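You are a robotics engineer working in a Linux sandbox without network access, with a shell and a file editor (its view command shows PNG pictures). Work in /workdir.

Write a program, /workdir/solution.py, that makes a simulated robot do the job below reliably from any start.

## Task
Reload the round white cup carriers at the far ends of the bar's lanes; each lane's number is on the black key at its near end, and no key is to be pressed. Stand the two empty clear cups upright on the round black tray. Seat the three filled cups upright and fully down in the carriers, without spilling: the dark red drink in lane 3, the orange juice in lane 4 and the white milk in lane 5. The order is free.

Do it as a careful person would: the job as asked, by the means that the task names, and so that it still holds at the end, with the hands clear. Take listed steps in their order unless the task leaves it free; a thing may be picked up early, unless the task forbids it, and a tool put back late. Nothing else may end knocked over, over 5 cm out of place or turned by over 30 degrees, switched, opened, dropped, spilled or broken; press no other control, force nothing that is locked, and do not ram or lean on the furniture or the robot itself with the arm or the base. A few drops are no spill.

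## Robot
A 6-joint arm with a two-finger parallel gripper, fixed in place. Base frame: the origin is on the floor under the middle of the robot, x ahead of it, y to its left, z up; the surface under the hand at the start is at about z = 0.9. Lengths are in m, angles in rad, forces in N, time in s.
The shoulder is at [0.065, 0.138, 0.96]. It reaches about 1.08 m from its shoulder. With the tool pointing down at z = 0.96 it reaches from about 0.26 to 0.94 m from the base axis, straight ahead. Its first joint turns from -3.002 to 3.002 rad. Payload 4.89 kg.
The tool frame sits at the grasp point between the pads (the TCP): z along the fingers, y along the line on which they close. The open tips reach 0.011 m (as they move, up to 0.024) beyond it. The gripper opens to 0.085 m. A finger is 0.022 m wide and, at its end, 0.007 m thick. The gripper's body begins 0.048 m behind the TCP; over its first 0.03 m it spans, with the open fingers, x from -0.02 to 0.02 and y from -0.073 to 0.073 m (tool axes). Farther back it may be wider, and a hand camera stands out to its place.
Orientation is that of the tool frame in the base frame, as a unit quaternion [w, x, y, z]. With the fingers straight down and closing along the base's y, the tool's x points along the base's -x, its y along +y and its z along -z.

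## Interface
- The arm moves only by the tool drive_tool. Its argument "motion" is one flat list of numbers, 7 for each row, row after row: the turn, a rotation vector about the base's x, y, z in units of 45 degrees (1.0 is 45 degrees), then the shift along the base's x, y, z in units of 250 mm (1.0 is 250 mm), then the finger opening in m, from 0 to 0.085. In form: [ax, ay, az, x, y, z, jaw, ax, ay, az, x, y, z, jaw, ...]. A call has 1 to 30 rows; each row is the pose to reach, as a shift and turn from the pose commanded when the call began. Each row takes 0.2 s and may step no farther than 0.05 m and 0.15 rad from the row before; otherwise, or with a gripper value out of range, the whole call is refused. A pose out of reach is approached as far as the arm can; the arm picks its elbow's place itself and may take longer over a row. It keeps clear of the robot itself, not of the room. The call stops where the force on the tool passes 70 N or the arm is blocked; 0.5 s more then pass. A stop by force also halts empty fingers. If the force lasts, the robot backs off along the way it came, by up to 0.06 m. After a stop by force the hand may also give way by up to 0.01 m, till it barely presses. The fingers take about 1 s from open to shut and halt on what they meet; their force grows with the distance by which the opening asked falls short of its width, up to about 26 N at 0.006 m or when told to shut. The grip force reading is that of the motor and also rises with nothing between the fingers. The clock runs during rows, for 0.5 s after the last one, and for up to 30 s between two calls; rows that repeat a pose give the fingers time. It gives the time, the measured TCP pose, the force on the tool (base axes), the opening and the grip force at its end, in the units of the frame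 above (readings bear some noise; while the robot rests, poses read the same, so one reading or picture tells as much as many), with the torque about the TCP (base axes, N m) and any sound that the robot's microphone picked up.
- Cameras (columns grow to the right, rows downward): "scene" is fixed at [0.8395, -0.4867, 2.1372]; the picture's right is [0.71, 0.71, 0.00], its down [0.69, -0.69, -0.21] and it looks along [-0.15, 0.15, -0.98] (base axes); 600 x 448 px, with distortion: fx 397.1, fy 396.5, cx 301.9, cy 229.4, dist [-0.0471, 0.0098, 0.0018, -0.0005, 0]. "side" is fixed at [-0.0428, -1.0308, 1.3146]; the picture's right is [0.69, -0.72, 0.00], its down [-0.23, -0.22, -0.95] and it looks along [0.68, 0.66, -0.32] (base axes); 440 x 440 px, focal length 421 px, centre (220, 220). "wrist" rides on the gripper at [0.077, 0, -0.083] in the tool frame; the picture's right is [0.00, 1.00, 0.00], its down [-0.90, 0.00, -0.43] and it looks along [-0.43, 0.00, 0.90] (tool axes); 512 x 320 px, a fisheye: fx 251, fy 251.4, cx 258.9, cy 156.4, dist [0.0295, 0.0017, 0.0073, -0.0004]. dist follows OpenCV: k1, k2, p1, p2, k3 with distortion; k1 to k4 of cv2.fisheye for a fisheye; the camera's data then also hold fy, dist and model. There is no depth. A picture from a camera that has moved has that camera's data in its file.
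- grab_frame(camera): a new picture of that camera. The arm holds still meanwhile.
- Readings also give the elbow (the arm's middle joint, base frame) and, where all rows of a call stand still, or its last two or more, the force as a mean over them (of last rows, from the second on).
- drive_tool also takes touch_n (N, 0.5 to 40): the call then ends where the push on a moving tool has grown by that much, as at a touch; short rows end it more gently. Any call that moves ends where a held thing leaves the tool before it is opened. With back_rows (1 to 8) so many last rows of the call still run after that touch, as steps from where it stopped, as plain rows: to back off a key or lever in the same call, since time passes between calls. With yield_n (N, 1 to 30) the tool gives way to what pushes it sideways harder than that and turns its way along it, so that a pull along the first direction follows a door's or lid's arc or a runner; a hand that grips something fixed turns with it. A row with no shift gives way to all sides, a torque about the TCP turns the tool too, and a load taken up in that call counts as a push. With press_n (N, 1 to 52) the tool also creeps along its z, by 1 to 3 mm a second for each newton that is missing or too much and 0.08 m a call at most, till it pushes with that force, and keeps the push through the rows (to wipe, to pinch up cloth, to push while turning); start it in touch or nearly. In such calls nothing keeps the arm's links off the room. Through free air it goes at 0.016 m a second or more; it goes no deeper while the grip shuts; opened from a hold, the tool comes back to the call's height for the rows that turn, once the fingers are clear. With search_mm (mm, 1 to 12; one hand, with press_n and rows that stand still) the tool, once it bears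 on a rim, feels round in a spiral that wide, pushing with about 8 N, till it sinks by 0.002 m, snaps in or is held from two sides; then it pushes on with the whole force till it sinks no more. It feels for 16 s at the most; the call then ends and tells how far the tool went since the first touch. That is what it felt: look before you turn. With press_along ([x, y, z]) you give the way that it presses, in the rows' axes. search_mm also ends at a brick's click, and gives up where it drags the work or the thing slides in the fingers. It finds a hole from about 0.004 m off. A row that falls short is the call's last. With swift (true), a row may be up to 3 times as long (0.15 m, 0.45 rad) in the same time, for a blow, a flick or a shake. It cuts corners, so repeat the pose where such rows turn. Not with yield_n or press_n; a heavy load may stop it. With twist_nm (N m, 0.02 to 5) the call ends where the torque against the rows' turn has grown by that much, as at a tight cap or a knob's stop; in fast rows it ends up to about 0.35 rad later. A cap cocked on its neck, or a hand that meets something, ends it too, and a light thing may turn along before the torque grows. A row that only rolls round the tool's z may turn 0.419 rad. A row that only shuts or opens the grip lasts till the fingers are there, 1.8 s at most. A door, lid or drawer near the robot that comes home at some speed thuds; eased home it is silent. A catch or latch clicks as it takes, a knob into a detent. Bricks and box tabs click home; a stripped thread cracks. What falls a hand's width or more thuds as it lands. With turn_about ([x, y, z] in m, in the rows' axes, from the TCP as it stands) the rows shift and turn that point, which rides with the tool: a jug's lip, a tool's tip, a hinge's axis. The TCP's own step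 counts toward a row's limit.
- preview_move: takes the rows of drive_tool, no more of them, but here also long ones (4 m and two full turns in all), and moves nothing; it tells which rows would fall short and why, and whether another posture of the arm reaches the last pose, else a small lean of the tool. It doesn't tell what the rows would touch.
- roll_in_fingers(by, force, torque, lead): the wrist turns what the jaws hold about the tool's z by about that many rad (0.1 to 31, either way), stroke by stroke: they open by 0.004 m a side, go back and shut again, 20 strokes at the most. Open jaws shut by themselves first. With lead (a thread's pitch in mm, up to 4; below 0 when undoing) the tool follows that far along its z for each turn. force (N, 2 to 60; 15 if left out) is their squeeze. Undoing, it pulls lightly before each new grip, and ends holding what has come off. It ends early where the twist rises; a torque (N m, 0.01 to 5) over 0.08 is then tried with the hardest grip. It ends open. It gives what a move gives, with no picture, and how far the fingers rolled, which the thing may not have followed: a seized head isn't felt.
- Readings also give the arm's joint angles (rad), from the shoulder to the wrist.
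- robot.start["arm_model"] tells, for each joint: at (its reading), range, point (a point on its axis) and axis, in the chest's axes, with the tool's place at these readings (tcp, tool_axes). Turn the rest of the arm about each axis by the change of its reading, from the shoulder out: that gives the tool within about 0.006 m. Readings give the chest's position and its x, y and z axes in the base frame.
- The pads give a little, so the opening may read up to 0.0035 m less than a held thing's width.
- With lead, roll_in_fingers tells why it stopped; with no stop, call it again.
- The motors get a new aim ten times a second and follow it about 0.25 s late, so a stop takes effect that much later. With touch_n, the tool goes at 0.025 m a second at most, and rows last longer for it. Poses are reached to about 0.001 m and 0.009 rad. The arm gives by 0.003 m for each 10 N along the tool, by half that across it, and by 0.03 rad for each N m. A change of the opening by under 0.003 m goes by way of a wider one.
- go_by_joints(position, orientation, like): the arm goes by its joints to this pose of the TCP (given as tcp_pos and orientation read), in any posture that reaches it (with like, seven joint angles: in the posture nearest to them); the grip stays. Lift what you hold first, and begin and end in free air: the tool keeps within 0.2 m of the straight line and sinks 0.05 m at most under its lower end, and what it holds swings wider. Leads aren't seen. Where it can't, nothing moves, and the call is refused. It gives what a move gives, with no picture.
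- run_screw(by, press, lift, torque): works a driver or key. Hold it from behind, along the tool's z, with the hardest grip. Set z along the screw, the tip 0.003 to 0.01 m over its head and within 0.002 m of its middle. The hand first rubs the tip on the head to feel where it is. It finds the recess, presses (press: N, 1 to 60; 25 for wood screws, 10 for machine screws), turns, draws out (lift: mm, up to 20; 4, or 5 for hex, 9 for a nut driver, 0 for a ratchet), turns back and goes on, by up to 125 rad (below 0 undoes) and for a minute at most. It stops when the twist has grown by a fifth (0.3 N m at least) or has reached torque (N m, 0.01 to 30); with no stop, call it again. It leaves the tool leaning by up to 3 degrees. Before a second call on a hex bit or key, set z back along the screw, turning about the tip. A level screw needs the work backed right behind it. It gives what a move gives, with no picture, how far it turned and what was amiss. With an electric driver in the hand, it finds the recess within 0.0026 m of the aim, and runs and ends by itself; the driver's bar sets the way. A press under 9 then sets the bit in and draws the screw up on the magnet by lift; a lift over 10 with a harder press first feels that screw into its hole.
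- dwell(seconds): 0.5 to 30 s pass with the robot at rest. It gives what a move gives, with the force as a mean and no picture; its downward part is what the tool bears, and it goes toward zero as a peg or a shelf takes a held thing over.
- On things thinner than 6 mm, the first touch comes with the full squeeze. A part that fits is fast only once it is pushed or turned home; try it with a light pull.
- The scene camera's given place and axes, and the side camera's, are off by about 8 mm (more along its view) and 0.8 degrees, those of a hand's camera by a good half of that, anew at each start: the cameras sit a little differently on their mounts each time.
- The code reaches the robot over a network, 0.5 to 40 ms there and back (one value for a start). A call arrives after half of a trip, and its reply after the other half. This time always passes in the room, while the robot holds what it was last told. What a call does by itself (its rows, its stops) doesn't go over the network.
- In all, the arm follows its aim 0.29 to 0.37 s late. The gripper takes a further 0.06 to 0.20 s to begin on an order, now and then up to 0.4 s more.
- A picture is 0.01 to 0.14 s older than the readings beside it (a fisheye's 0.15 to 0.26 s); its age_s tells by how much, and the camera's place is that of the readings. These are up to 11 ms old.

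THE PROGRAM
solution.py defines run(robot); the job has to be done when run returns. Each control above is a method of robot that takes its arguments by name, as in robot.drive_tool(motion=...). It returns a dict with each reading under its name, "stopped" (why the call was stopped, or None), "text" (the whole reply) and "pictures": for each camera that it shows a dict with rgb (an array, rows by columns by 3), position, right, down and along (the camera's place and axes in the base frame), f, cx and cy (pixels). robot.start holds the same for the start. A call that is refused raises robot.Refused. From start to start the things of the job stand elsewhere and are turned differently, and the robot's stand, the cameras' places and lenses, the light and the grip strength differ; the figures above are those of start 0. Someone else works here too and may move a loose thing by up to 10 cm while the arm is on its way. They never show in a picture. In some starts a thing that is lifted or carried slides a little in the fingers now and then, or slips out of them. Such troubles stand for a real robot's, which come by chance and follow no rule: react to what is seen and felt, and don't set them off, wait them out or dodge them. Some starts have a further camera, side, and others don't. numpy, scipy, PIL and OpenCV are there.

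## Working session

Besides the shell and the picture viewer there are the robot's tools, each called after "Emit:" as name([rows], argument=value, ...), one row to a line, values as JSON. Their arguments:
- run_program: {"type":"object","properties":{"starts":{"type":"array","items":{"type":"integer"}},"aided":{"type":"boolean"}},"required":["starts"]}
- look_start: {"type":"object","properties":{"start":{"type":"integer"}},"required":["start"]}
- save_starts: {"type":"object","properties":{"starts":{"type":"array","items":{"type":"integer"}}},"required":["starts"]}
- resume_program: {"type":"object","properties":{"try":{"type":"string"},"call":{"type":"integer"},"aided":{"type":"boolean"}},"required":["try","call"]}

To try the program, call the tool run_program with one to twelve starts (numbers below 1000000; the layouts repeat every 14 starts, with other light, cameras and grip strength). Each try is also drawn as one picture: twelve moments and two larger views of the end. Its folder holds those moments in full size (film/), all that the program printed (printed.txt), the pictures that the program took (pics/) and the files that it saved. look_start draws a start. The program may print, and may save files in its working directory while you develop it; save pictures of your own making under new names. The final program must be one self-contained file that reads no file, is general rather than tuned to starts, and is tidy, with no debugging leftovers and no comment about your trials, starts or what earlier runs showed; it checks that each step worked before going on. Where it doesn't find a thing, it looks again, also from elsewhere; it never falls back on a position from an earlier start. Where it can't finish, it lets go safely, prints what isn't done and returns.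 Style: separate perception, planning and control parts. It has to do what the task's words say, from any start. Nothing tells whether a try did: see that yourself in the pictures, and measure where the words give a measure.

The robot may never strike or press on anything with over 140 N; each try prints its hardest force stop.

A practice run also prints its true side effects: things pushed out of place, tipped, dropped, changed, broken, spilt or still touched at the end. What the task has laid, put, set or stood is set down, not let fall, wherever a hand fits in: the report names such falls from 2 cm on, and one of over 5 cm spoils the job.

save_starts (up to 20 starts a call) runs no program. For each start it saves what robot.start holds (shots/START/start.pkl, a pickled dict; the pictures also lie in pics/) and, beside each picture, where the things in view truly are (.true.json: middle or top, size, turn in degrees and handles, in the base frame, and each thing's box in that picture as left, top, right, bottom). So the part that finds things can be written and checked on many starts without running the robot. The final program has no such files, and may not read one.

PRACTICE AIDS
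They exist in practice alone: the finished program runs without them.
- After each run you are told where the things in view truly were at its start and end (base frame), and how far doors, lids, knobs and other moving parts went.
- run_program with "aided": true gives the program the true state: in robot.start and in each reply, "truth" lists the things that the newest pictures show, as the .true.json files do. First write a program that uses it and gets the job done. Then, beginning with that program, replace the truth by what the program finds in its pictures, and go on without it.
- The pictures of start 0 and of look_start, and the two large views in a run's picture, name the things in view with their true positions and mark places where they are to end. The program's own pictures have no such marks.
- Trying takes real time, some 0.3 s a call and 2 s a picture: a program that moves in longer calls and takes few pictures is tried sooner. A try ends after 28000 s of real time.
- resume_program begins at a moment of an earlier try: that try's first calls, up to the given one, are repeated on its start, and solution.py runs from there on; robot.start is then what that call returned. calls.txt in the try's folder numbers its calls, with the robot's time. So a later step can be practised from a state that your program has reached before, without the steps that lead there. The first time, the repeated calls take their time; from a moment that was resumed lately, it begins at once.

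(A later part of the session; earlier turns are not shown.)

```bash
cd /workdir; cat src/a_base.py src/e_plan.py
```

```text
"""Reload the bar's cup carriers: empty cups go on the tray, each drink into its lane.

Parts: geometry, perception (pictures to things), planning (reach, clearance, places),
control (the hand's moves) and the job that ties them together.
"""
import itertools
from contextlib import suppress
from dataclasses import dataclass, field, replace
from functools import cached_property

import cv2
import numpy as np
from scipy.optimize import least_squares
from scipy.spatial.transform import Rotation

rad = np.radians
UP = np.array([0.0, 0.0, 1.0])

LANE_OF = {"red drink": 3, "orange juice": 4, "milk": 5}
COUNTER_Z = 0.9


# ------------------------------------------------------------------ geometry

def unit(v):
    return v / (np.linalg.norm(v, axis=-1, keepdims=True) + 1e-12)


def heading(angle):
    return np.stack([np.cos(angle), np.sin(angle), np.zeros_like(angle)], -1)


def gap(a, b):
    """Level distance between points."""
    return np.linalg.norm(a[..., :2] - b[..., :2], axis=-1)


def at_height(p, z):
    return np.array([p[0], p[1], z])


def spokes(axis, count):
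    """Unit vectors that go round an axis (or round each of several)."""
    first = unit(np.cross(axis, [0.31, 0.62, 0.45]))
    second = np.cross(axis, first)
    turn = np.arange(count)[:, None] * 2 * np.pi / count
    return first[..., None, :] * np.cos(turn) + second[..., None, :] * np.sin(turn)


@dataclass(frozen=True, eq=False)
class Pose:
    """A tool pose. Pointing down, the camera's side faces the azimuth; tilt swings the
    fingers toward the azimuth and lean swings them across it."""
    p: np.ndarray
    azimuth: float
    tilt: float
    lean: float = 0.0

    @cached_property
    def axes(self):
        turn = Rotation.from_euler("ZXY", [self.azimuth, self.lean, -self.tilt])
        return turn.as_matrix() * [1, -1, -1]

    def shifted(self, shift):
        return replace(self, p=self.p + shift)

    def backed(self, distance):
        return self.shifted(-distance * self.axes[:, 2])

    @staticmethod
    def from_reading(reading):
        w, x, y, z = reading["orientation"]
        axes = Rotation.from_quat([x, y, z, w]).as_matrix() * [1, -1, -1]
        azimuth, lean, pitch = Rotation.from_matrix(axes).as_euler("ZXY")
        return Pose(np.array(reading["tcp_pos"], float), azimuth, -pitch, lean)


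# ------------------------------------------------------------------ planning

GRIP_HEIGHT = 0.058  # of the TCP over a held cup's foot
CARRY_Z = COUNTER_Z + 0.165  # a held cup's foot clears the rims of standing cups
FAR_LOOK, NEAR_LOOK = 0.15, 0.07  # how far the tool stands back from a grasp to look
SHOULDER_REACH = 0.212  # of the shoulder's housing from the first joint's axis
AMPLE, TIGHT, SCANT = 0.015, 0.008, 0.002  # clearances
GRIP_TILTS = rad([42, 44, 40, 46, 38, 48, 50, 52, 54, 56])
SIDES = rad([12, 6, 20, 0, 30, -10, 40, -20, 50, 60, 70])  # of the tool's azimuth from the bearing

# Ways to take a lying cup: the tool's azimuth from the cup's mouth, its tilt and its lean.
# From the mouth's side the cup can be stood up; taken otherwise it can only be turned round.
LEANS = (0, 12, -12, 24, -24)
RIGHTING_WAYS = rad([(0, tilt, lean) for tilt in (-34, -40, -27, -20) for lean in LEANS])
TURNING_WAYS = rad([(turn, tilt, lean) for tilt in (0, 12, -12, 24, -24, 38, -38) for lean in LEANS for turn in (0, 180)])

# Balls round the open gripper and the camera: tool x, y, z and radius.
HAND_BALLS = np.array(
    [[0, 0, z, 0.042] for z in (-0.11, -0.15, -0.2, -0.26)]
    + [[0, y, -0.066, 0.022] for y in (-0.052, -0.026, 0, 0.026, 0.052)]
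    + [[0, s * y, z, r] for s in (-1, 1) for y, z, r in ((0.056, -0.04, 0.017), (0.048, -0.018, 0.012), (0.046, 0.002, 0.011))]
    + [[0.077, 0, -0.095, 0.025], [0.045, 0, -0.11, 0.025]])


class Arm:
    """The arm's reach and body in closed form, from the lengths in the start's arm model."""

    def __init__(self, start):
        model, axes = start["arm_model"], np.array(start["chest axes"])
        joints = np.array(model["point"]) @ axes + start["chest position"]
        tcp = np.array(model["tcp"]) @ axes + start["chest position"]
        ways = np.array(model["axis"]) @ axes
        self.root = joints[0]
        self.upper = np.linalg.norm(np.cross(joints[3] - joints[1], ways[1]))
        self.fore = np.linalg.norm(np.cross(joints[4] - joints[3], ways[1]))
        self.hand = (tcp - joints[5]) @ ways[6]
        self.link = abs((tcp - joints[5]) @ ways[5])
        self.offset = (tcp - self.hand * ways[6] - self.root) @ ways[1]
        self.roll_limit = model["range"][6][1] - 0.04
        self.least_swing = rad(-62)  # cautious till the counter's edge has been seen

    def mind_edge(self, edge, forward):
        """Limits the swing to the right, which brings the shoulder's housing toward the counter."""
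        part = (edge - self.root) @ forward / SHOULDER_REACH
        self.least_swing = np.arctan2(forward[1], forward[0]) - (np.arcsin(part) if part < 1 else np.pi)

    def bearing(self, point):
        return np.arctan2(point[1] - self.root[1], point[0] - self.root[0])

    def swing(self, pose):
        """The first joint's angle."""
        wrist = pose.p - self.hand * pose.axes[:, 2]
        return self.bearing(wrist) - np.arcsin(min(self.offset / gap(wrist, self.root), 1))

    def kept_off(self, pose):
        """The pose, shifted if need be to keep the wrist off the base and the shoulder off the counter."""
        wrist = pose.p - self.hand * pose.axes[:, 2]
        radius = max(gap(wrist, self.root), 0.27)
        bearing = max(self.bearing(wrist), self.least_swing + np.arcsin(self.offset / radius))
        return pose.shifted(at_height(self.root + radius * heading(bearing), wrist[2]) - wrist)

    def unwound(self, pose):
        """The pose with its azimuth in the one turn that the last joint covers."""
        swing = self.swing(pose)
        return replace(pose, azimuth=swing + (pose.azimuth - swing) % (2 * np.pi))

    def body(self, pose, spare):
        """Balls (x, y, z, radius) round arm and hand, or None where the pose is not within
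        reach with so much to spare."""
        x, _, z = pose.axes.T
        wrist, swing = pose.p - self.hand * z, self.swing(pose)
        across = heading(swing + np.pi / 2)
        outward = np.cross(z, across)
        knuckle = wrist - self.link * unit(outward)
        line = knuckle - self.offset * across - self.root
        span = np.linalg.norm(line)
        if (not 0.25 < span < self.upper + self.fore - spare or gap(wrist, self.root) < 0.275 or swing < self.least_swing
                or np.linalg.norm(outward) < 0.25 or np.arccos(np.clip(-x @ unit(outward), -1, 1)) > self.roll_limit):
            return None
        along = (span ** 2 + self.upper ** 2 - self.fore ** 2) / (2 * span)
        elbow = self.root + along * unit(line) + np.sqrt(self.upper ** 2 - along ** 2) * np.cross(unit(line), across)
        shoulder = self.root + self.offset * across
        limbs = [(0.6 * shoulder + 0.4 * (elbow + self.offset * across), elbow + self.offset * across, 0.055),
                 (elbow + self.offset * across, elbow, 0.06), (elbow, self.root + line, 0.045),
                 (self.root + line, knuckle, 0.045), (knuckle - 0.022 * unit(outward), wrist, 0.045)]
        balls = [np.c_[np.linspace(a, b, 7), np.full(7, radius)] for a, b, radius in limbs]
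        return np.vstack([*balls, np.c_[pose.p + HAND_BALLS[:, :3] @ pose.axes.T, HAND_BALLS[:, 3]]])

    def raised(self, pose, z):
        """The pose at that height at least, drawn in toward the base till it is in easy reach."""
        pose = replace(pose, p=at_height(pose.p, max(pose.p[2], z)))
        drawn = (pose.shifted(-step * heading(self.bearing(pose.p))) for step in np.arange(0, 0.3, 0.01))
        return next((p for p in drawn if self.body(p, 0.012) is not None), pose)


@dataclass
class World:
    """What is known of the bar and the things on it."""
    forward: np.ndarray = None  # along the lanes, away from the robot
    edge: np.ndarray = None  # a point of the counter's near edge
    seats: dict = field(default_factory=dict)  # by lane number
    tray: np.ndarray = None
    cups: dict = field(default_factory=dict)  # by name

    def on_tray(self, cup):
        return gap(cup.foot, self.tray) < TRAY_RIM.radius - 0.035

    def grounded(self, cup):
        """The cup as it would stand: in the carrier, on the tray or on the counter."""
        if cup.lean > rad(3):
            return cup
        seat = next((seat for seat in self.seats.values() if gap(cup.foot, seat) < 0.005), None)
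        ground = TRAY_Z if self.on_tray(cup) else COUNTER_Z
        return replace(cup, foot=at_height(cup.foot, ground) if seat is None else seat, axis=UP, seated=seat is not None)

    def stands(self, cup, spot):
        """Whether a cup that is still held bears on the ground at this spot, so that it will
        settle upright there."""
        down = cup.foot[2] - WALL_RADIUS * np.sin(cup.lean) < spot[2] + 0.004
        if any(gap(spot, seat) < 0.005 for seat in self.seats.values()):
            return down and cup.lean < rad(10) and gap(cup.foot, spot) < 0.005
        return down and cup.lean < rad(16)

    def in_place(self, cup):
        if cup.drink:
            return gap(cup.point(CUP_RIM.height), self.seats[LANE_OF[cup.drink]]) < 0.006 and cup.lean < rad(6)
        return self.on_tray(cup) and cup.lean < rad(10)

    def posts(self, without=None):
        """Upright posts (x, y, top, radius) that stand for the cups and the tray's rim."""
        posts = [[*cup.point(height)[:2], COUNTER_Z + 0.086, 0.041] for name, cup in self.cups.items()
                 if name != without for height in (0.02, 0.075)]
        if self.tray is not None:
            posts += [[*p[:2], COUNTER_Z + 0.024, 0.005] for p in self.tray + 0.171 * spokes(UP, 72)]
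        return np.reshape(posts, (-1, 4))


def grasp_pose(cup, azimuth, tilt):
    """The pose in which the pads pinch an upright cup just under its step."""
    return Pose(cup.point(GRIP_HEIGHT) - 0.003 * heading(azimuth), azimuth, tilt)


class Planner:
    """Chooses tool poses that are in reach and keep the arm clear of what the world holds."""

    def __init__(self, arm, world):
        self.arm, self.world = arm, world

    def room(self, poses, posts, spare=0.012):
        """The least clearance in these poses; -1 where one lacks the spare reach."""
        least = 1.0
        for pose in poses:
            balls = self.arm.body(pose, spare)
            if balls is None:
                return -1.0
            beside = (gap(balls[:, None], posts) - posts[:, 3]).clip(0)
            above = (balls[:, None, 2] - posts[:, 2]).clip(0)
            least = min(least, (balls[:, 2] - balls[:, 3]).min() - TRAY_Z,
                        (np.hypot(beside, above) - balls[:, 3:]).min(initial=1.0))
        return least

    def room_to_work(self, pose, posts, spare=0.012):
        """The least clearance in a pose at a cup, on the way in and out, and on lifting."""
        return self.room([pose, pose.backed(NEAR_LOOK / 2), pose.backed(NEAR_LOOK), pose.shifted(0.025 * UP)], posts, spare)

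    @staticmethod
    def choose(options, enough=AMPLE):
        """From (room, option) pairs in order of liking, the first with enough room, else the roomiest."""
        best = (-1.0, None)
        for room, option in options:
            if room >= enough:
                return enough, option
            if room > best[0] + 0.001:
                best = (room, option)
        return best

    def azimuths(self, point):
        return self.arm.bearing(point) + SIDES

    def look(self, point, back):
        """A pose from which to look at a cup's place on the counter."""
        cup, posts = Cup(at_height(point, COUNTER_Z)), self.world.posts()
        poses = (grasp_pose(cup, azimuth, tilt).backed(back + more) for more in (0, 0.05, 0.1, 0.2)
                 for tilt in rad([42, 50, 30, 56, 15, 0]) for azimuth in self.azimuths(point))
        return self.choose((self.room([pose], posts), pose) for pose in poses)[1]

    def key_look(self, key):
        """A pose from which to read a key, which then shows between the fingers."""
        bearing, posts = self.arm.bearing(key), self.world.posts()
        poses = (Pose(at_height(key + out * heading(bearing), COUNTER_Z + 0.11), bearing + side, tilt)
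                 for out in (0, 0.04, 0.08) for tilt in rad([0, 20, 40]) for side in SIDES)
        return self.choose((self.room([pose], posts), pose) for pose in poses)[1]

    def grasp(self, name, foot, tilt):
        """The room and the pose for the hand at this tilt round the named cup, standing there."""
        posts = self.world.posts(name)
        poses = (grasp_pose(Cup(foot), azimuth, tilt) for azimuth in self.azimuths(foot))
        return self.choose((self.room_to_work(pose, posts), pose) for pose in poses)

    def transfer(self, name, goal):
        """The room and the grasp for taking the named cup to a goal, which takes the same tilt."""
        def option(tilt):
            room, pose = self.grasp(name, self.world.cups[name].foot, tilt)
            return min(room, self.grasp(name, goal, tilt)[0]), pose

        return self.choose(option(tilt) for tilt in GRIP_TILTS)

    def placing(self, name, held, pose, goal):
        """The room and the tool pose that stand the cup, as it is held in this pose, on the
        goal: upright, or as nearly so as the arm's reach allows."""
        posts = self.world.posts(name)
        x, y, z = held.axis @ pose.axes

        def option(azimuth, tilt):
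            turned = Pose(pose.p, azimuth, tilt, -np.arcsin(y))
            down = turned.shifted(goal - held.carried(pose, turned).foot)
            return self.room_to_work(down, posts, 0.005), down

        for error in rad([0, 2, -2, 4, -4, 6, -6, 9, -9]):
            room, down = self.choose(option(azimuth, np.arctan2(x, -z) + error) for azimuth in self.azimuths(goal))
            if room > SCANT:
                return room, down
        return -1.0, None

    def lying_grasp(self, name, cup, ways):
        """The room and the pose for taking the named cup, lying thus, in one of these ways."""
        posts, mouthward = self.world.posts(name), np.arctan2(cup.axis[1], cup.axis[0])
        poses = (Pose(cup.point(GRIP_HEIGHT - 0.003), mouthward + turn, tilt, lean).backed(0.004) for turn, tilt, lean in ways)
        return self.choose(((self.room_to_work(pose, posts), pose) for pose in poses), TIGHT)

    def laying(self, name, held, pose):
        """The room and the tool pose that lay the cup, as it is held in this pose, on the
        tray so that it can then be stood up."""
        posts = self.world.posts(name)

        def option(spot, side):
            turn = self.arm.bearing(spot) + np.pi + side - np.arctan2(held.axis[1], held.axis[0])
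            turned = replace(pose, azimuth=pose.azimuth + turn, lean=0.0)
            down = turned.shifted(spot + LYING_RADIUS * UP - held.carried(pose, turned).point(LYING_MIDDLE))
            room = self.room_to_work(down, posts)
            if room > SCANT:
                room = min(room, self.lying_grasp(name, held.carried(pose, down), RIGHTING_WAYS[:6])[0])
            return room, down

        spots = sorted(self.tray_spots(name), key=lambda spot: gap(spot, self.world.tray))
        return self.choose((option(spot, side) for side in rad([0, 30, -30, 60, -60, 90, -90]) for spot in spots), TIGHT)

    def fallen_grasp(self, name):
        """The room and the grasp for the named lying cup, and whether that grasp stands it up."""
        cup = self.world.cups[name]
        room, pose = self.lying_grasp(name, cup, RIGHTING_WAYS)
        if room > SCANT and any(self.placing(name, cup, pose, spot)[0] > SCANT for spot in self.tray_spots(name)):
            return room, pose, True
        for way in TURNING_WAYS:
            room, pose = self.lying_grasp(name, cup, [way])
            if room > SCANT and self.laying(name, cup, pose)[0] > SCANT:
                return room, pose, False
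        return -1.0, None, False

    def tray_spots(self, name):
        """Free places on the tray for the named cup. Those come first that let two cups
        stand side by side, in easy reach."""
        tray, others = self.world.tray, [cup for key, cup in self.world.cups.items() if key != name]
        outward, handy = heading(self.arm.bearing(tray)), np.clip(0.6 - gap(tray, self.arm.root), -0.028, 0.06)
        spots = [p for radius in (0.075, 0.1, 0.035) for p in tray + radius * spokes(UP, 16)]

        def apart(spot):
            return min([gap(spot, cup.point(height)) for cup in others for height in (0, 0.08)] + [0.135])

        def liking(spot):
            along, across = (spot - tray) @ outward, (spot - tray) @ np.cross(UP, outward)
            return 3 * apart(spot) - abs(along - handy) - abs(abs(across) - 0.07)

        return sorted((spot for spot in spots if apart(spot) > 0.1), key=liking, reverse=True)

    def goal(self, name):
        """Where the named cup's foot is to stand, or None while that place is taken."""
        cups = self.world.cups
        if not cups[name].drink:
            return self.choose((self.grasp(name, spot, GRIP_TILTS[0])[0], spot) for spot in self.tray_spots(name))[1]
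        seat = self.world.seats.get(LANE_OF[cups[name].drink])
        if seat is not None and all(gap(cup.point(LYING_MIDDLE), seat) > 0.085 for key, cup in cups.items() if key != name):
            return seat
        return None

    def next_cup(self, names):
        """The cup to move next, or None: its goal is free and the arm has room. Fallen cups
        go first, then those bound farthest, since they need the flattest grip."""
        def room(name):
            if self.world.cups[name].lying:
                return AMPLE if self.fallen_grasp(name)[0] > SCANT else -1.0
            return self.transfer(name, goals[name])[0]

        goals = {name: goal for name in names for goal in [self.goal(name)] if goal is not None}
        order = sorted(goals, key=lambda name: (self.world.cups[name].lying, gap(goals[name], self.arm.root)), reverse=True)
        best, name = self.choose((room(name), name) for name in order)
        return name if best > SCANT else None
```

```bash
cd /workdir; cat src/b_view.py src/c_things.py
```

```text
# ------------------------------------------------------------------ perception: pictures

SECTORS, ARC = 12, 4  # a ring is judged in sectors of two arcs, each of so many points


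def by_arcs(values):
    return values.reshape(*values.shape[:-1], -1, ARC).mean(-1)


def all_round(evidence, seen, axis):
    """Sums a ring's evidence over its sectors so that an even spread beats one strong arc."""
    return (np.sqrt(evidence * seen).sum(axis) / np.maximum(seen.sum(axis), 0.65)) ** 2


def pick(image, uv):
    """Image values at fractional pixel places of any array shape."""
    flat = uv.reshape(-1, 2).astype(np.float32)
    rows = np.vstack([flat, np.zeros((-len(flat) % 1000, 2), np.float32)]).reshape(-1, 1000, 2)
    values = cv2.remap(image, rows, None, cv2.INTER_LINEAR, borderMode=cv2.BORDER_REPLICATE)
    return values.reshape(-1, *image.shape[2:])[:len(flat)].reshape(*uv.shape[:-1], *image.shape[2:])


def maximise(score, guess, span, step):
    """The best point of a grid round the guess, refined by ever finer steps."""
    step = np.array(step, float)
    ticks = [np.arange(-round(s / h), round(s / h) + 1) * h for s, h in zip(span, step)]
    points = guess + np.stack(np.meshgrid(*ticks), -1).reshape(-1, len(step))
    values = np.concatenate([score(points[i:i + 3000]) for i in range(0, len(points), 3000)])
    best = points[values.argmax()]
    moves = np.array(list(itertools.product((0, -1, 1), repeat=len(step))))
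    for halving in range(1, 4):
        for _ in range(4):
            values = score(best + moves * step / 2 ** halving)
            best = best + moves[values.argmax()] * step / 2 ** halving
            if not values.argmax():
                break
    return best, values.max()


@dataclass(frozen=True)
class Ring:
    """A circular band on a thing, at a height over the thing's foot. Its kind is "clear"
    (plastic: dark on white, bright on black), "bright", any "edge" or a "dark" disc's edge.
    One with a slope is a drink's top, which stays level in a wall of that slope."""
    height: float
    radius: float
    width: float
    kind: str
    slope: float = 0.0

    def points(self, foot, axis, ways):
        """The ring's points in these directions from the axes of things with these feet."""
        foot, axis = foot[..., None, :], axis[..., None, :]
        rise = -self.radius * ways[..., 2:] / (axis + self.slope * ways)[..., 2:] if self.slope else 0
        return foot + (self.height + rise) * axis + (self.radius + self.slope * rise) * ways

    def probes(self, pixel):
        """Outward offsets just outside and just inside the band's two borders."""
        inner, outer = max(self.width / 2 - 1.3 * pixel, 0), max(self.width / 2 + 1.3 * pixel, 1.9 * pixel)
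        return (-outer, -inner, inner, outer) if self.kind in ("clear", "bright") else (-outer, outer)

    def contrast(self, shades):
        """From the shades at the probes to evidence between 0 and 1."""
        if self.kind == "dark":
            step, half = shades[1] - shades[0], 0.6
        elif self.kind == "edge":
            step, half = np.abs(shades[1] - shades[0]), 0.15
        else:
            rises = shades[1] - shades[0], shades[2] - shades[3]
            step, half = np.minimum(*rises), 0.03
            if self.kind == "clear":
                behind = (shades[0] + shades[3]) / 2
                step = np.maximum(step * (behind < -0.3), -np.maximum(*rises) * (behind > -0.65))
        step = np.maximum(step, 0)
        return step / (step + half)


class View:
    """A wrist picture. The mount is the camera's small shift and roll in tool axes."""

    def __init__(self, picture, pose, mount):
        self.picture, self.pose = picture, pose
        self.rgb = picture["rgb"].astype(np.float32)
        self.origin = picture["position"] + pose.axes @ mount[:3]
        axes = np.array([picture[name] for name in ("right", "down", "along")], float)
        self.axes = Rotation.from_rotvec([0, 0, mount[3]]).as_matrix() @ axes
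        self.focal = np.array([picture["f"], picture.get("fy", picture["f"])])
        shade = np.log(cv2.GaussianBlur(self.rgb.mean(2), (0, 0), 0.7) + 12)
        self.shade = shade - np.float32(np.percentile(shade[::4, ::4], 80))  # log brightness, white at 0

    def project(self, points):
        ray = (points - self.origin) @ self.axes.T
        across = np.hypot(ray[..., 0], ray[..., 1]) + 1e-12
        angle = np.arctan2(across, ray[..., 2])
        bent = angle * np.polyval([*self.picture["dist"][3::-1], 1], angle * angle)
        return ray[..., :2] * (bent / across)[..., None] * self.focal + [self.picture["cx"], self.picture["cy"]]

    def pixel_size(self, point):
        return np.linalg.norm(point - self.origin, axis=-1) / self.focal[0]

    def in_frame(self, uv):
        return ((uv > 2) & (uv < np.array(self.rgb.shape[1::-1]) - 3)).all(-1)

    def shows(self, points):
        """Which points are in the frame and not behind the open gripper."""
        eye = (self.origin - self.pose.p) @ self.pose.axes
        ray = (points - self.origin) @ self.pose.axes
        clear = self.in_frame(self.project(points))
        for face in (0.018, -0.014):
            part = (face - eye[0]) / np.minimum(ray[..., 0], -1e-9)
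            y, z = np.abs(eye[1] + part * ray[..., 1]), eye[2] + part * ray[..., 2]
            finger = (y > 0.039) & (y < 0.06) & (z < 0.015)
            links = (y > 0.025) & (y < 0.08) & (z < -0.018)
            clear &= ~((part < 1) & (finger | links | (z < -0.045)))
        return clear

    def ring_line(self, ring, foot, axis, dent=0.0):
        """The ring's line in the picture for things with these feet and axes, and its outward
        normals. The fingers may have dented the ring by that part of its width."""
        ways, closing = spokes(axis, 2 * SECTORS * ARC), self.pose.axes[:, 1]
        uv = self.project(ring.points(foot, axis, ways - dent * (ways @ closing)[..., None] * closing))
        normal = unit((np.roll(uv, 1, -2) - np.roll(uv, -1, -2))[..., ::-1] * [1, -1])
        return uv, normal * np.sign(((uv - uv.mean(-2, keepdims=True)) * normal).sum((-1, -2)))[..., None, None]

    def arc_evidence(self, ring, uv, normal, pixel):
        """Evidence for a band like the ring's along each short arc of picture lines, and
        which arcs are in the frame."""
        seen = by_arcs(self.in_frame(uv)) == 1
        shades = [by_arcs(pick(self.shade, uv + offset / pixel * normal)) for offset in ring.probes(pixel)]
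        return ring.contrast(shades) * seen, seen

    def band_score(self, ring, uv, normal, pixel):
        evidence, seen = (np.reshape(part, (*uv.shape[:-2], SECTORS, 2)).sum(-1) / (2 * SECTORS)
                          for part in self.arc_evidence(ring, uv, normal, pixel))
        return all_round(evidence, seen, -1)

    def ring_score(self, ring, foot, axis, dent=0.0):
        """Evidence for the ring on things with these feet and axes."""
        pixel = self.pixel_size((foot + ring.height * axis).reshape(-1, 3).mean(0))
        return self.band_score(ring, *self.ring_line(ring, foot, axis, dent), pixel)

    def trace(self, ring, uv, normal, pixel, reach):
        """For each arc of a line, how many pixels outward the ring's band truly lies, within
        that reach, and the evidence for it."""
        offsets = np.arange(-reach, reach + 0.1, 0.25)[:, None]
        evidence, _ = self.arc_evidence(ring, uv + offsets[..., None] * normal, normal, pixel)
        strength = evidence / (1 - evidence)
        peak = (strength - 0.6 * strength.max(0)).clip(0) * (np.abs(offsets - offsets[strength.argmax(0), 0]) < 2.5)
        return (peak * offsets).sum(0) / (peak.sum(0) + 1e-9), evidence.max(0)

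    def thin_lines(self, band, slack):
        """Maps of the evidence for thin lines within so many pixels, one for each of
        their six directions."""
        uv, maps = np.indices(self.shade.shape)[::-1].transpose(1, 2, 0), []
        for along in heading(np.arange(6) * np.pi / 6)[:, :2]:
            smooth = np.mean([pick(self.shade, uv + step * along) for step in range(-3, 4)], 0)
            evidence = band.contrast([pick(smooth, uv + offset * along[::-1] * [1, -1]) for offset in (-2, 0, 0, 2)])
            maps.append(cv2.dilate(evidence, cv2.getStructuringElement(cv2.MORPH_ELLIPSE, (2 * slack + 1,) * 2)))
        return np.array(maps)

    def ring_map(self, ring, feet, count=48):
        """Evidence for an upright thing's ring over a level grid of feet, and the part of
        the ring that is in view."""
        points = feet + ring.height * UP
        cell = gap(feet[0, 0], feet[0, 1])
        top, shown = pick(self.shade, self.project(points)), self.shows(points).astype(np.float32)
        probes = ring.probes(0.8 * cell)

        def moved(image, way, distance):
            shift = np.c_[np.eye(2), -way[:2] * distance / cell]
            return cv2.warpAffine(image, shift, image.shape[::-1], borderMode=cv2.BORDER_REPLICATE)

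        evidence, seen = np.zeros((2, SECTORS, *top.shape), np.float32)
        for i, way in enumerate(spokes(UP, count)):
            visible = moved(shown, way, ring.radius)
            across = [moved(top, way, ring.radius + offset) for offset in probes]
            evidence[i * SECTORS // count] += visible * ring.contrast(across)
            seen[i * SECTORS // count] += visible
        return all_round(evidence / count, seen / count, 0), seen.sum(0) / count


def find_mount(pictures, pose, opening):
    """The camera's offset from its stated place, from the outline of the open fingers.
    The fingers keep their place in all pictures, so the brightest values frame them best."""
    half, tip, side = opening / 2 - 0.0005, 0.009, 0.011
    marks = []
    for s in (-1, 1):
        marks += [([side, s * (half + y), tip], [0, 1, 0], [1, 0, 1]) for y in np.linspace(0.001, 0.005, 6)]
        marks += [([x, s * half, tip], [1, 0, 0], [0, -s, 0]) for x in np.linspace(-0.007, 0.009, 10)]
        marks += [([-side, s * half, z], [0, 0, 1], [0, -s, 0]) for z in np.linspace(-0.02, 0.004, 12)]
    points, along, outward = np.array(marks).transpose(1, 0, 2) @ pose.axes.T
    points = points + pose.p
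    picture = dict(pictures[-1], rgb=np.max([p["rgb"] for p in pictures], 0))
    stated = View(picture, pose, np.zeros(4))
    uv = stated.project(points)
    normal = unit((stated.project(points + 1e-3 * along) - uv)[:, ::-1] * [1, -1])
    normal *= np.sign(((stated.project(points + 1e-3 * outward) - uv) * normal).sum(1))[:, None]

    def outline_score(shifts):
        uv = stated.project(points - (shifts @ stated.axes)[:, None])
        return np.clip(pick(stated.shade, uv + 2 * normal) - pick(stated.shade, uv - 2 * normal), 0, 1).mean(1)

    shift, _ = maximise(outline_score, np.zeros(3), [0.02] * 3, [0.001, 0.001, 0.002])
    mount = np.r_[shift @ stated.axes @ pose.axes, 0]
    offsets = np.linspace(-4, 4, 33)
    for _ in range(3):
        uv = View(picture, pose, mount).project(points)
        profile = np.exp(pick(stated.shade, uv[:, None] + offsets[:, None] * normal[:, None]))
        rise = np.gradient(profile, axis=1).clip(0) ** 3
        edge = uv + (rise @ offsets / (rise.sum(1) + 1e-9))[:, None] * normal

        def misfit(m):
            return np.r_[((View(picture, pose, m).project(points) - edge) * normal).sum(1) * 2, m[3] / 0.006]

        mount = least_squares(misfit, mount, loss="soft_l1", x_scale=0.002).x
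    return mount


# ------------------------------------------------------------------ perception: things

CUP_RIM = Ring(0.0815, 0.0395, 0.0035, "clear")
CUP_STEP = Ring(0.067, 0.0358, 0.0012, "clear")
CUP_BASE = Ring(0.003, 0.0265, 0.0012, "clear")
CARRIER_LIP = Ring(0.010, 0.0387, 0.002, "bright")
CARRIER_FLOOR = Ring(0.0, 0.0295, 0.002, "edge")
TRAY_RIM = Ring(0.018, 0.175, 0.009, "dark")
KEY_CAP = Ring(0.0, 0.015, 0.011, "dark")
SEAT_Z, TRAY_Z, KEY_Z = COUNTER_Z - 0.004, COUNTER_Z + 0.004, COUNTER_Z + 0.007
WALL_RADIUS, WALL_SLOPE = 0.0268, 0.1
LYING_MIDDLE, LYING_RADIUS, LYING_RISE = 0.041, 0.033, 0.123  # along the axis, over the ground; the axis' slope
CUP_WIDTH = 0.0738  # the opening at which the pads begin to dent a cup
CUP_CLEAR = 0.22  # the least score of a fit

DIGIT_STROKES = {  # on a grid 4 wide and 8 high, from the top left
    1: [0.5, 1, 2.3, 0, 2.3, 8],
    2: [0, 1, 1.5, 0, 3, 0.2, 3.8, 1.8, 3.3, 3.6, 0, 8, 4, 8],
    3: [0, 0.5, 2, 0, 3.6, 1, 3.5, 2.8, 1.4, 3.8, 3.4, 4.4, 4, 6, 3.2, 7.6, 1.8, 8, 0, 7.4],
    4: [3.1, 8, 3.1, 0, -0.2, 5.8, 4.4, 5.8],
    5: [3.6, 0, 0.5, 0, 0.3, 3.4, 2.2, 3.1, 3.7, 4.2, 3.9, 6.2, 3, 7.7, 1.6, 8, 0, 7.4],
    6: [3.6, 0.3, 2, 0, 0.5, 1.5, 0, 5, 0.7, 7.5, 2.2, 8, 3.8, 6.8, 3.8, 4.4, 2.2, 3.2, 0.2, 4.4],
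    7: [0, 0, 4, 0, 1.4, 8],
    8: [2, 3.8, 0.4, 2.6, 0.4, 0.9, 2, 0, 3.6, 0.9, 3.6, 2.6, 0, 5.2, 0.2, 7.2, 2, 8, 3.8, 7.2, 4, 5.2, 2, 3.8],
    9: [0.4, 7.7, 2, 8, 3.5, 6.5, 4, 3, 3.3, 0.5, 1.8, 0, 0.2, 1.2, 0.2, 3.6, 1.8, 4.8, 3.8, 3.6],
}


@dataclass(frozen=True, eq=False)
class Cup:
    """A cup: the middle of its foot, its axis toward the mouth, its drink, the drink's level
    and whether it sits in a carrier."""
    foot: np.ndarray
    axis: np.ndarray = field(default_factory=UP.copy)
    drink: str = None
    level: float = None
    seated: bool = False

    @property
    def lean(self):
        return np.arccos(np.clip(self.axis[2], -1, 1))

    @property
    def lying(self):
        return self.lean > rad(45)

    @property
    def rings(self):
        return CUP_RIM, CUP_STEP, drink_top(self.level) if self.level else CUP_BASE

    def moved(self, shift, lean):
        """The cup with its mouth shifted and its axis swung by these vectors (or by each of several)."""
        axis = unit(self.axis + lean)
        return replace(self, foot=self.point(0.075) + shift - 0.075 * axis, axis=axis)

    def point(self, height):
        return self.foot + height * self.axis

    def carried(self, start, end):
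        """Where the cup is once the tool that holds it has gone from one pose to another."""
        turn = end.axes @ start.axes.T
        return replace(self, foot=end.p + turn @ (self.foot - start.p), axis=turn @ self.axis, seated=False)


def drink_top(level):
    return Ring(level, WALL_RADIUS + WALL_SLOPE * level - 0.0006, 0.0, "edge", WALL_SLOPE)


def level_grid(centre, half, cell):
    """Points of a level square round the centre; columns run along x and rows along y."""
    ticks = np.arange(-round(half / cell), round(half / cell) + 1) * cell
    return centre + np.stack([*np.meshgrid(ticks, ticks), np.zeros((len(ticks), len(ticks)))], -1)


def peaks(evidence, grid, least, spacing=0.07, count=12):
    """The places of a map's local maxima, best first."""
    evidence, found = evidence.copy(), []
    while evidence.max() > least and len(found) < count:
        found.append(grid[np.unravel_index(evidence.argmax(), evidence.shape)])
        evidence[gap(grid, found[-1]) < spacing] = 0
    return found


def fused_map(views, grid, ring):
    """The views' mean evidence for a ring, over that of the texture round it. Nearer and
    fuller sights count for more."""
    cell = gap(grid[0, 0], grid[0, 1])
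    slack = np.ones((2 * round(0.003 / cell) + 1,) * 2)
    total, weights = np.zeros((2, *grid.shape[:2]))
    for view in views:
        near = gap(grid, view.origin) < 0.5 + ring.radius
        part = np.ix_(near.any(1), near.any(0))
        if min(grid[part].shape[:2]) < 2:
            continue
        evidence, seen = view.ring_map(ring, grid[part])
        evidence -= cv2.GaussianBlur(evidence, (0, 0), max(0.25 * ring.radius, 2 * ring.width) / cell)
        weight = seen ** 2 * (0.4 / np.linalg.norm(grid[part] - view.origin, axis=-1)) ** 4
        total[part] += weight * cv2.dilate(evidence.clip(0), slack)
        weights[part] += weight
    return total / (weights + 0.05)


def cup_spots(views, around, reach, count=12):
    """Likely feet of upright cups, best first."""
    grid = level_grid(at_height(around, COUNTER_Z), reach + 0.05, 0.002 if reach > 0.3 else 0.0015)
    rim, drink = fused_map(views, grid, CUP_RIM), fused_map(views, grid, drink_top(0.064))
    return peaks((rim + np.sqrt(rim * drink)) * (gap(grid, around) < reach), grid, 0.1, count=count)


def cup_score(views, cup, dent=0.0):
    weights = (0.5, 0.5, 0.25 if cup.level else 0.5)
    return sum(weight * view.ring_score(ring, cup.foot, cup.axis, dent * (ring is not CUP_BASE))
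               for view in views for weight, ring in zip(weights, cup.rings)) / len(views)


def fit_cup(views, cup, reach, depth, dent=0.0):
    """The cup shifted to where it fits the views best, and its score. It may be off by reach
    across the last view and by depth along it."""
    last, mouth = views[-1], cup.point(CUP_STEP.height)
    closing = last.pose.axes[:, 1]
    ways = np.array([unit(np.cross(closing, UP)), closing, unit(mouth - last.origin)])
    cell = max(1.3 * last.pixel_size(mouth), 0.0008)

    def score(x):
        shifted = replace(cup, foot=cup.foot + x @ ways)
        if cup.level:
            fit = cup_score(views, shifted, dent)
        else:
            fit = np.mean([view.ring_score(ring, shifted.foot, cup.axis, dent) for view in views for ring in cup.rings[:2]], 0)
        return fit - 0.03 * np.linalg.norm(x / [reach, reach, depth], axis=-1)

    x, _ = maximise(score, np.zeros(3), [reach, reach, depth], [cell, cell, 0.002])
    cup = replace(cup, foot=cup.foot + x @ ways)
    return cup, cup_score(views, cup, dent)


def polish(views, cup, dent):
    """The cup's pose that lays its rings on the lines traced near them in the views, to a
    fraction of a pixel, and the support for it."""
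    turns = spokes(cup.axis, 4)[:2]
    spreads = np.array([0.1, 0.1, 0.1, 0.5, 0.5, 0.002, 0.004, 0.05])  # shift, lean, level, dents of wall and drink

    def posed(x):
        return replace(cup.moved(x[:3], x[3:5] @ turns), level=cup.level and cup.level + x[5])

    def lines(x):
        now, wall = posed(x), dent + x[6]
        return [(view, ring, *view.ring_line(ring, now.foot, now.axis, part)) for view in views
                for ring, part in zip(now.rings, (wall, wall, wall + x[7] if cup.level else 0))]

    x = np.zeros(8)
    for reach in (4, 3, 2.5):
        start = lines(x)
        traces = [view.trace(ring, uv, normal, view.pixel_size(cup.point(0.075)), reach) for view, ring, uv, normal in start]
        offsets, weights = np.reshape(traces, (len(views), 3, 2, -1)).transpose(2, 0, 1, 3)
        uv, normal = np.reshape([line[2:] for line in start], (len(views), 3, 2, -1, 2)).transpose(2, 0, 1, 3, 4)
        if cup.level:  # the step can't be told from a drink's edge close by
            weights[:, 1] *= by_arcs(((uv[:, 1] - uv[:, 2]) * normal[:, 1]).sum(-1)) + offsets[:, 1] - offsets[:, 2] > 4.5

        def misses(x):
            return by_arcs(((np.reshape([line[2] for line in lines(x)], uv.shape) - uv) * normal).sum(-1)) - offsets

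        x = least_squares(lambda x: np.r_[(weights * misses(x)).ravel(), 0.3 * x / spreads], x, loss="cauchy", f_scale=0.5,
                          x_scale=spreads.clip(0, 0.02), max_nfev=20).x
    return replace(posed(x), level=cup.level), np.mean(weights * np.exp(-misses(x) ** 2))


def fit_leaning(views, cup, pitches, rolls=(0,), dent=0.0):
    """The pose and score of a cup whose mouth is known to within a few millimetres and that
    may be turned by about one of these pitches (about the closing line) and rolls."""
    closing = views[-1].pose.axes[:, 1]
    leans = [np.tan(pitch) * unit(np.cross(cup.axis, closing)) + np.tan(roll) * closing for pitch in pitches for roll in rolls]
    fits = [polish(views, fit_cup(views, cup.moved(0, lean), 0.003, 0.002, dent)[0], dent) for lean in leans]
    cup, _ = max(fits, key=lambda fit: fit[1])
    return cup, cup_score(views, cup, dent)


def inside(view, cup):
    """The red and the blue of what shows in an upright cup, against white, and how mottled it is."""
    pixels = view.rgb.reshape(-1, 3)
    white = np.median(pixels[pixels.sum(1) >= np.percentile(pixels.sum(1), 70)], 0)
    disc = cup.point(0.064) + np.linspace(0.004, 0.024, 6)[:, None, None] * spokes(UP, 24)
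    colours = pick(view.rgb, view.project(disc)).reshape(-1, 3) / white
    red, _, blue = np.median(colours, 0)
    low, middle, high = np.percentile(colours.mean(1), [20, 50, 80])
    return red, blue, (high - low) / max(middle, 0.01)


def with_drink(view, cup):
    """The upright cup with the drink that its colour tells of. Milk is bright and even,
    where an empty cup shows what lies under it."""
    empty, (red, blue, mottle) = replace(cup, drink=None, level=None), inside(view, cup)
    levels = np.arange(0.05, 0.074, 0.0005)
    tops = [view.ring_score(drink_top(level), cup.foot, cup.axis) for level in levels]
    if blue < 0.66 * red:
        drink = "orange juice" if red > 0.55 else "red drink"
    elif red - mottle > 0.63 and max(tops) > 0.2 and cup_score([view], empty) > mottle + 0.03:
        drink = "milk"
    else:
        return empty
    return replace(cup, drink=drink, level=levels[np.argmax(tops)])


def sureness(view, cup):
    """The score of a fitted upright cup, with credit for sitting in a carrier, where its
    rings show faintly but an empty cup mottles the carrier's smooth inside."""
    score = cup_score([view], cup)
    if not cup.seated:
        return score
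    if cup.drink:
        return score + 0.04
    return score + 0.085 + 0.5 * np.clip(inside(view, cup)[2] - 0.2, -0.1, 0.1)


def upright_cups(view, around, reach, seats, expected=()):
    """The upright cups that one near view shows round a place: in the carriers, where cups
    are expected, or elsewhere."""
    likely = [cup for cup in [*(Cup(seat, seated=True) for seat in seats), *expected] if gap(cup.foot, around) < reach]
    others = [Cup(foot) for foot in cup_spots([view], around, reach, count=4)
              if all(gap(foot, seat) > 0.06 for seat in seats)]
    fits = []
    for guess in likely + others:
        cup = with_drink(view, fit_cup([view], guess, 0.006, 0.004)[0])
        cup, _ = fit_cup([view], cup, 0.003, 0.002)
        if view.shows(cup.point(CUP_RIM.height)):
            fits.append((sureness(view, cup), cup))
    cups = [cup for score, cup in sorted(fits, key=lambda fit: -fit[0]) if score > CUP_CLEAR]
    return [cup for i, cup in enumerate(cups) if all(gap(cup.foot, other.foot) > 0.06 for other in cups[:i])]


def fit_carrier(view, seat, reach):
    """The middle of a carrier's floor, and the score of its lip."""
    def score(shift):
        foot = seat + shift @ np.eye(3)[:2]
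        return view.ring_score(CARRIER_LIP, foot, UP) + 0.3 * view.ring_score(CARRIER_FLOOR, foot, UP)

    shift, _ = maximise(score, np.zeros(2), [reach, reach], [0.001, 0.001])
    return seat + [*shift, 0], view.ring_score(CARRIER_LIP, seat + [*shift, 0], UP)


def carrier_spots(views, key, forward):
    """Likely places of the carrier at the far end of the lane that begins at this key."""
    grid = level_grid(at_height(key + 0.65 * forward, SEAT_Z), 0.3, 0.002)
    in_lane = (np.abs((grid - key) @ np.cross(UP, forward)) < 0.12) & ((grid - key) @ forward > 0.4)
    return peaks(fused_map(views, grid, CARRIER_LIP) * in_lane, grid, 0.02, count=3)


def find_tray(views, around, reach):
    """The middle of the tray's floor, or None."""
    grid = level_grid(at_height(around, COUNTER_Z), reach + 0.25, 0.005)
    found = peaks(fused_map(views, grid, TRAY_RIM) * (gap(grid, around) < reach), grid, 0.17, count=1)
    return at_height(found[0], TRAY_Z) if found else None


def key_row(views, around, reach):
    """The black keys, which stand in one row along the bar, clearest first."""
    grid = level_grid(at_height(around, KEY_Z), reach, 0.002)
    evidence = fused_map(views, grid, KEY_CAP)
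    spots = peaks(evidence, grid, 0.25)
    rows = [[p for p in spots if abs((p - a) @ np.cross(unit(b - a), UP)) < 0.015]
            for a, b in itertools.combinations(spots[:4], 2)]
    return max(rows, key=lambda row: sum(evidence[gap(grid, p) < 0.001].max() - 0.25 for p in row), default=[])


def digit_scores(view, key, forward):
    """How well each digit matches the one on this key; forward is the digit's up."""
    cell = 0.00025
    ticks = np.arange(-80, 81)[:, None] * cell
    patch = pick(view.rgb.mean(2), view.project(key - ticks[:, None] * forward + ticks * np.cross(forward, UP)))
    scores = {}
    for digit, strokes in DIGIT_STROKES.items():
        mark = np.zeros((48, 40), np.float32)
        cv2.polylines(mark, [np.int32(np.reshape(strokes, (-1, 2)) * [4.5, 4] + [11, 8])], False, 1.0, 5)
        mark = cv2.GaussianBlur(mark, (0, 0), 0.7 * view.pixel_size(key) / cell)
        scores[digit] = cv2.matchTemplate(patch, mark, cv2.TM_CCOEFF_NORMED).max()
    return scores


def number_keys(readings, forward):
    """Lane number to key, from (key, digit scores) pairs; numbers run on along the row."""
    if len(readings) < 2:
        return {}
    places = np.array([key @ np.cross(UP, forward) for key, _ in readings])
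    steps = np.round((places - places.min()) / np.diff(np.sort(places)).min()).astype(int)
    numbers = max((first + sign * steps for first in DIGIT_STROKES for sign in (1, -1)),
                  key=lambda numbers: sum(scores.get(n, 0) for n, (_, scores) in zip(numbers, readings)))
    return {int(n): key for n, (key, _) in zip(numbers, readings)}


def counter_edge(view, key, forward):
    """A point of the counter's near edge, where the shade first drops behind this key."""
    line = at_height(key, COUNTER_Z) - np.arange(0.022, 0.1, 0.001)[:, None] * forward
    band = line + np.linspace(-0.06, 0.06, 13)[:, None, None] * np.cross(UP, forward)
    shade = pick(view.shade, view.project(band))
    drop = ((shade[:, :-4] - shade[:, 4:]).clip(0, 0.15) * view.shows(band[:, 4:])).mean(0)
    return line[4 + np.argmax(drop > 0.6 * drop.max())]


def lying_pose(x, tray):
    """Feet and axes of lying cups, from their middles' x and y and their mouths' azimuth."""
    ground = np.where(gap(x, tray) < TRAY_RIM.radius, TRAY_Z, COUNTER_Z)
    axis = unit(heading(x[..., 2]) + LYING_RISE * UP)
    return np.stack([x[..., 0], x[..., 1], ground + LYING_RADIUS], -1) - LYING_MIDDLE * axis, axis


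def cup_sides(view, foot, axis, count):
    """Points on the two sides of cups' outlines, and the way across the outlines."""
    heights = np.linspace(0.006, 0.06, count)[:, None]
    across = unit(np.cross(axis, foot - view.origin))[..., None, :]
    middle, radius = foot[..., None, :] + heights * axis[..., None, :], WALL_RADIUS + WALL_SLOPE * heights
    return np.concatenate([middle + radius * across, middle - radius * across], -2), across


def outline_score(view, foot, axis):
    """Evidence for empty cups seen from any side."""
    points, across = cup_sides(view, foot, axis, 4 * SECTORS)
    uv, pixel = view.project(points), view.pixel_size(foot.reshape(-1, 3).mean(0))
    sides = view.band_score(CUP_STEP, uv, unit(view.project(points + 0.001 * across) - uv), pixel)
    return np.mean([sides, *(view.ring_score(ring, foot, axis) for ring in (CUP_RIM, CUP_STEP, CUP_BASE))], 0)


def fit_lying(views, cup, reach):
    """The lying cup's pose that fits the views best, and its score."""
    middle, across = cup.point(LYING_MIDDLE), unit(np.cross(UP, cup.axis))

    def posed(x):
        axis = unit(cup.axis + x[..., 3:4] * across + x[..., 4:] * UP)
        return middle + x[..., :3] - LYING_MIDDLE * axis, axis

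    def score(x):
        return np.mean([outline_score(view, *posed(x)) for view in views], 0) - np.abs(x) @ [0, 0, 12, 0, 0.3]

    x, best = maximise(score, np.zeros(5), [reach, reach, 0, 20 * reach, 0], [0.0015, 0.0015, 0.002, 0.05, 0.05])
    return Cup(*posed(x)), best


def lying_cup(view, around, reach, tray):
    """The cup that lies on its side near a place, or None."""
    grid = level_grid(around, reach, 0.005)
    grid = grid[(gap(grid, around) < reach) & view.shows(at_height(around, TRAY_Z + LYING_RADIUS) + (grid - around))]
    lines, guesses = view.thin_lines(CUP_STEP, round(0.003 / view.pixel_size(around))), []
    for azimuth in rad(np.arange(0, 360, 9)):
        places = np.c_[grid[:, :2], np.full(len(grid), azimuth)]
        foot, axis = lying_pose(places, tray)
        rings = [(foot + ring.height * axis)[:, None] + ring.radius * spokes(axis, 20) for ring in (CUP_RIM, CUP_BASE)]
        evidence = 1.0
        for line in rings + np.split(cup_sides(view, foot, axis, 7)[0], 2, 1):
            uv = view.project(line)
            du, dv = np.moveaxis(np.diff(uv, axis=1), -1, 0)
            u, v = np.moveaxis(((uv[:, 1:] + uv[:, :-1]) / 2).round().astype(int), -1, 0)
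            way = np.round(np.arctan2(dv, du) * 6 / np.pi).astype(int) % 6
            evidence *= 0.1 + lines[way, v.clip(0, lines.shape[1] - 1), u.clip(0, lines.shape[2] - 1)].mean(1)
        guesses += [(evidence[i], places[i]) for i in np.argsort(-evidence)[:1]]
    guesses.sort(key=lambda guess: -guess[0])
    fits = [fit_lying([view], Cup(*lying_pose(place, tray)), 0.0045) for _, place in guesses[:8]]
    cup, score = max(fits, key=lambda fit: fit[1], default=(None, 0))
    return cup if score > CUP_CLEAR else None
```

```bash
cd /workdir; cat dev/build.sh dev/tail.py dev/jawhead.py; cat solution.py | tail -40; ls runs; ls dev
```

```text
#!/bin/bash
cd /workdir
if [ "$1" = final ]; then cat src/*.py > solution.py; else cat src/*.py dev/tail.py > solution.py; fi
python3 -m py_compile solution.py && wc -l solution.py


import pickle as _pickle, traceback as _tb, time as _time
_run=run; _LOG=[]; _F=open('trace.txt','w'); _M=open('moves.txt','w'); _S={}
def _pos(t): return np.array(t.get('centre',t.get('top')))
def _say(*a): print(_S.get('t'),len(_LOG),*a,file=_F,flush=True)
def _tag():
    st=[f.name for f in _tb.extract_stack()]
    return '/'.join(n for n in st[st.index('work')+1:] if n not in('shift_cup','drive','drive_tool','grab_frame','look','_tag')) if 'work' in st else 'x'
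class _Rec:
    def __init__(s,r): s.r=r; s.start=r.start; s.Refused=r.Refused; s.last=r.start; _S['T']=r.start.get('truth'); s.n=0
    def drive_tool(s,**k):
        s.last=d=s.r.drive_tool(**k); _S['t']=d['time']; s.n+=1; p=Pose.from_reading(d)
        print(s.n,d['time'],_tag(),len(k['motion'])//7,d['tcp_pos'],np.degrees([p.azimuth,p.tilt,p.lean]).round(),'jaw',round(k['motion'][-1],4),d['gripper_width'],d['grip_force'],d['force'],(d['stopped'] or '')[:50],file=_M,flush=True)
        x=[l for l in d['text'].split('\n') if 'leant' in l or 'hear' in l or 'reach' in l or 'sound' in l]
        if (d['stopped'] and 'as was asked' not in d['stopped']) or x: _say('STOP call',s.n,(d['stopped'] or '')[:50],x,d['tcp_pos'],d['force'],d['grip_force'])
        return d
    def grab_frame(s,**k):
        d=s.r.grab_frame(**k); _S['T']=d.get('truth'); s.n+=1
        _LOG.append((_tag(),k['camera'],d,s.last)); return d
    def __getattr__(s,n): return getattr(s.r,n)
def _cup(c):
    T=[t for t in _S['T'] or [] if t['name'] in('plastic cup','cup of red drink')]; e=''
    if T:
        t=min(T,key=lambda t:gap(_pos(t),c.point(.041))); e=f" err {((c.point(.041)-_pos(t))*1e3).round(1)} true tilt {t['tilt']}"
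    return f"{c.drink} {c.foot.round(4)} lean {np.degrees(c.lean):.1f}@{np.degrees(np.arctan2(c.axis[1],c.axis[0])):.0f}"+e
def _wrap(name):
    f=globals()[name]
    def g(*a,**k):
        if name=='upright_cups': _S['sc']=[]
        r=f(*a,**k); who=_tb.extract_stack()[-2].name
        if name in('fit_cup','fit_lying','fit_leaning'):
            if name=='fit_cup' and who in('fit_leaning','cup_in_hand','let_go'): pass
            elif who in('upright_cups','lying_cup','<listcomp>'): _S.setdefault('sc',[]).append(round(float(r[1]),2))
            else: _say(who,_cup(r[0]),'s %.2f'%r[1],*(['dent %.3f'%k['dent']] if k else []))
        elif name=='upright_cups': _say(who,_S['sc'][1::2],' | '.join(map(_cup,r))); _S['sc']=[]
        elif name=='lying_cup': _say('lying',_S.get('sc'),r and (_cup(r),round(float(np.degrees(np.arctan2(r.axis[1],r.axis[0])))))); _S['sc']=[]
        elif name=='digit_scores': _say('key',a[1].round(3),sorted([(round(float(v),2),d) for d,v in r.items()])[:-3:-1])
        elif name=='fit_carrier': _say(name,who,r[0],'%.2f'%r[1])
        else: _say(name,who,r)
        return r
    globals()[name]=g
for _n in('fit_cup','fit_leaning','fit_lying','upright_cups','fit_carrier','find_tray','counter_edge','find_mount','digit_scores','lying_cup'): _wrap(_n)
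def run(robot):
    np.set_printoptions(precision=4,suppress=True,linewidth=200); t0=_time.time(); c0=_time.process_time()
    try: _run(_Rec(robot))
    finally:
        _say('END real %.0f cpu %.0f'%(_time.time()-t0,_time.process_time()-c0)); _pickle.dump((robot.start,_LOG),open('log.pkl','wb'))
import numpy as np, pickle
class J:
    def __init__(s,robot): s.r=robot; s.t=robot.start['time']; s.L=[]
    def __call__(s,*ws,pic=False,**k):
        d=s.r.drive_tool(motion=[v for w in ws for v in [0,0,0,0,0,0,w/1000]],**k)
        if pic: s.L.append(s.r.grab_frame(camera='wrist')['pictures']['wrist']['rgb']); pickle.dump(s.L,open('im.pkl','wb'))
        print('%.1f..%.1f x%d'%(ws[0],ws[-1],len(ws)),'dt %.1f'%(d['time']-s.t),'w %.1f'%(d['gripper_width']*1e3),'F',d['grip_force'],(d['stopped'] or '')[:40],*[l for l in d['text'].split('\n') if 'hear' in l]); s.t=d['time']; return d
import numpy as np, time
def run(robot):
    d=robot.preview_move(motion=[0,0,0,0,0,0,.085]); print({k:v for k,v in d.items() if k not in('pictures','truth')})
    t0=robot.start['time']; sg=1
    def s(d): return '%.1f %.1f/%.1f%s%s'%(d['time']-t0,d['gripper_width']*1e3,d['grip_force'],'*' if d['stopped'] else '','CRACK' if 'crack' in d['text'] else '')
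    d=robot.drive_tool(motion=[0,0,0,0,0,0,.0734]*3); t0=d['time']; print(s(d))
    for i in range(5):
        sg=-sg; d=robot.drive_tool(motion=[0,0,0,0,0,sg*.0011/.25,.0702]); print(s(d))
002_start0
003_start3
003_start7
003_start9
004_start3
004_start7
005_start1
005_start10
005_start11
005_start4
005_start5
005_start8
006_start4
006_start8
007_start4
008_start4
009_start4
010_start0
010_start1
010_start2
010_start3
010_start4
010_start5
010_start6
011_start0
011_start8
012_start0
012_start8
013_start0
013_start4
013_start8
014_start0
014_start11
014_start3
014_start4
014_start8
014_start9
015_start0
015_start11
015_start3
015_start4
015_start8
015_start9
016_start15
016_start16
016_start19
016_start20
016_start21
016_start23
016_start24
016_start26
016_start27
017_start27
018_start27
019_start27
020_start27
021_start27
022_start27
023_start27
aided1.py
ba.py
build.sh
cam.py
cases.pkl
core.py
data.py
exp1.py
feat.pkl
feel.py
fing.py
hand.pkl
head1.py
ims.py
jawhead.py
kin.py
lib.py
mkexp.py
mkset.py
mounts.pkl
mounts2.pkl
near.pkl
obs.pkl
polar.py
sheet.py
survey_exp.py
t1.py
t10.py
t11.py
t12.py
t13.py
t14.py
t15.py
t16.py
t17.py
t18.py
t19.py
t2.py
t20.py
t21.py
t22.py
t23.py
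t24.py
t25.py
t26.py
t27.py
t28.py
t29.py
t3.py
t30.py
t31.py
t32.py
t33.py
t34.py
t35.py
t36.py
t37.py
t38.py
t39.py
t4.py
t40.py
t41.py
t42.py
t43.py
t44.py
t45.py
t5.py
t6.py
t7.py
t8.py
t9.py
tail.py
```

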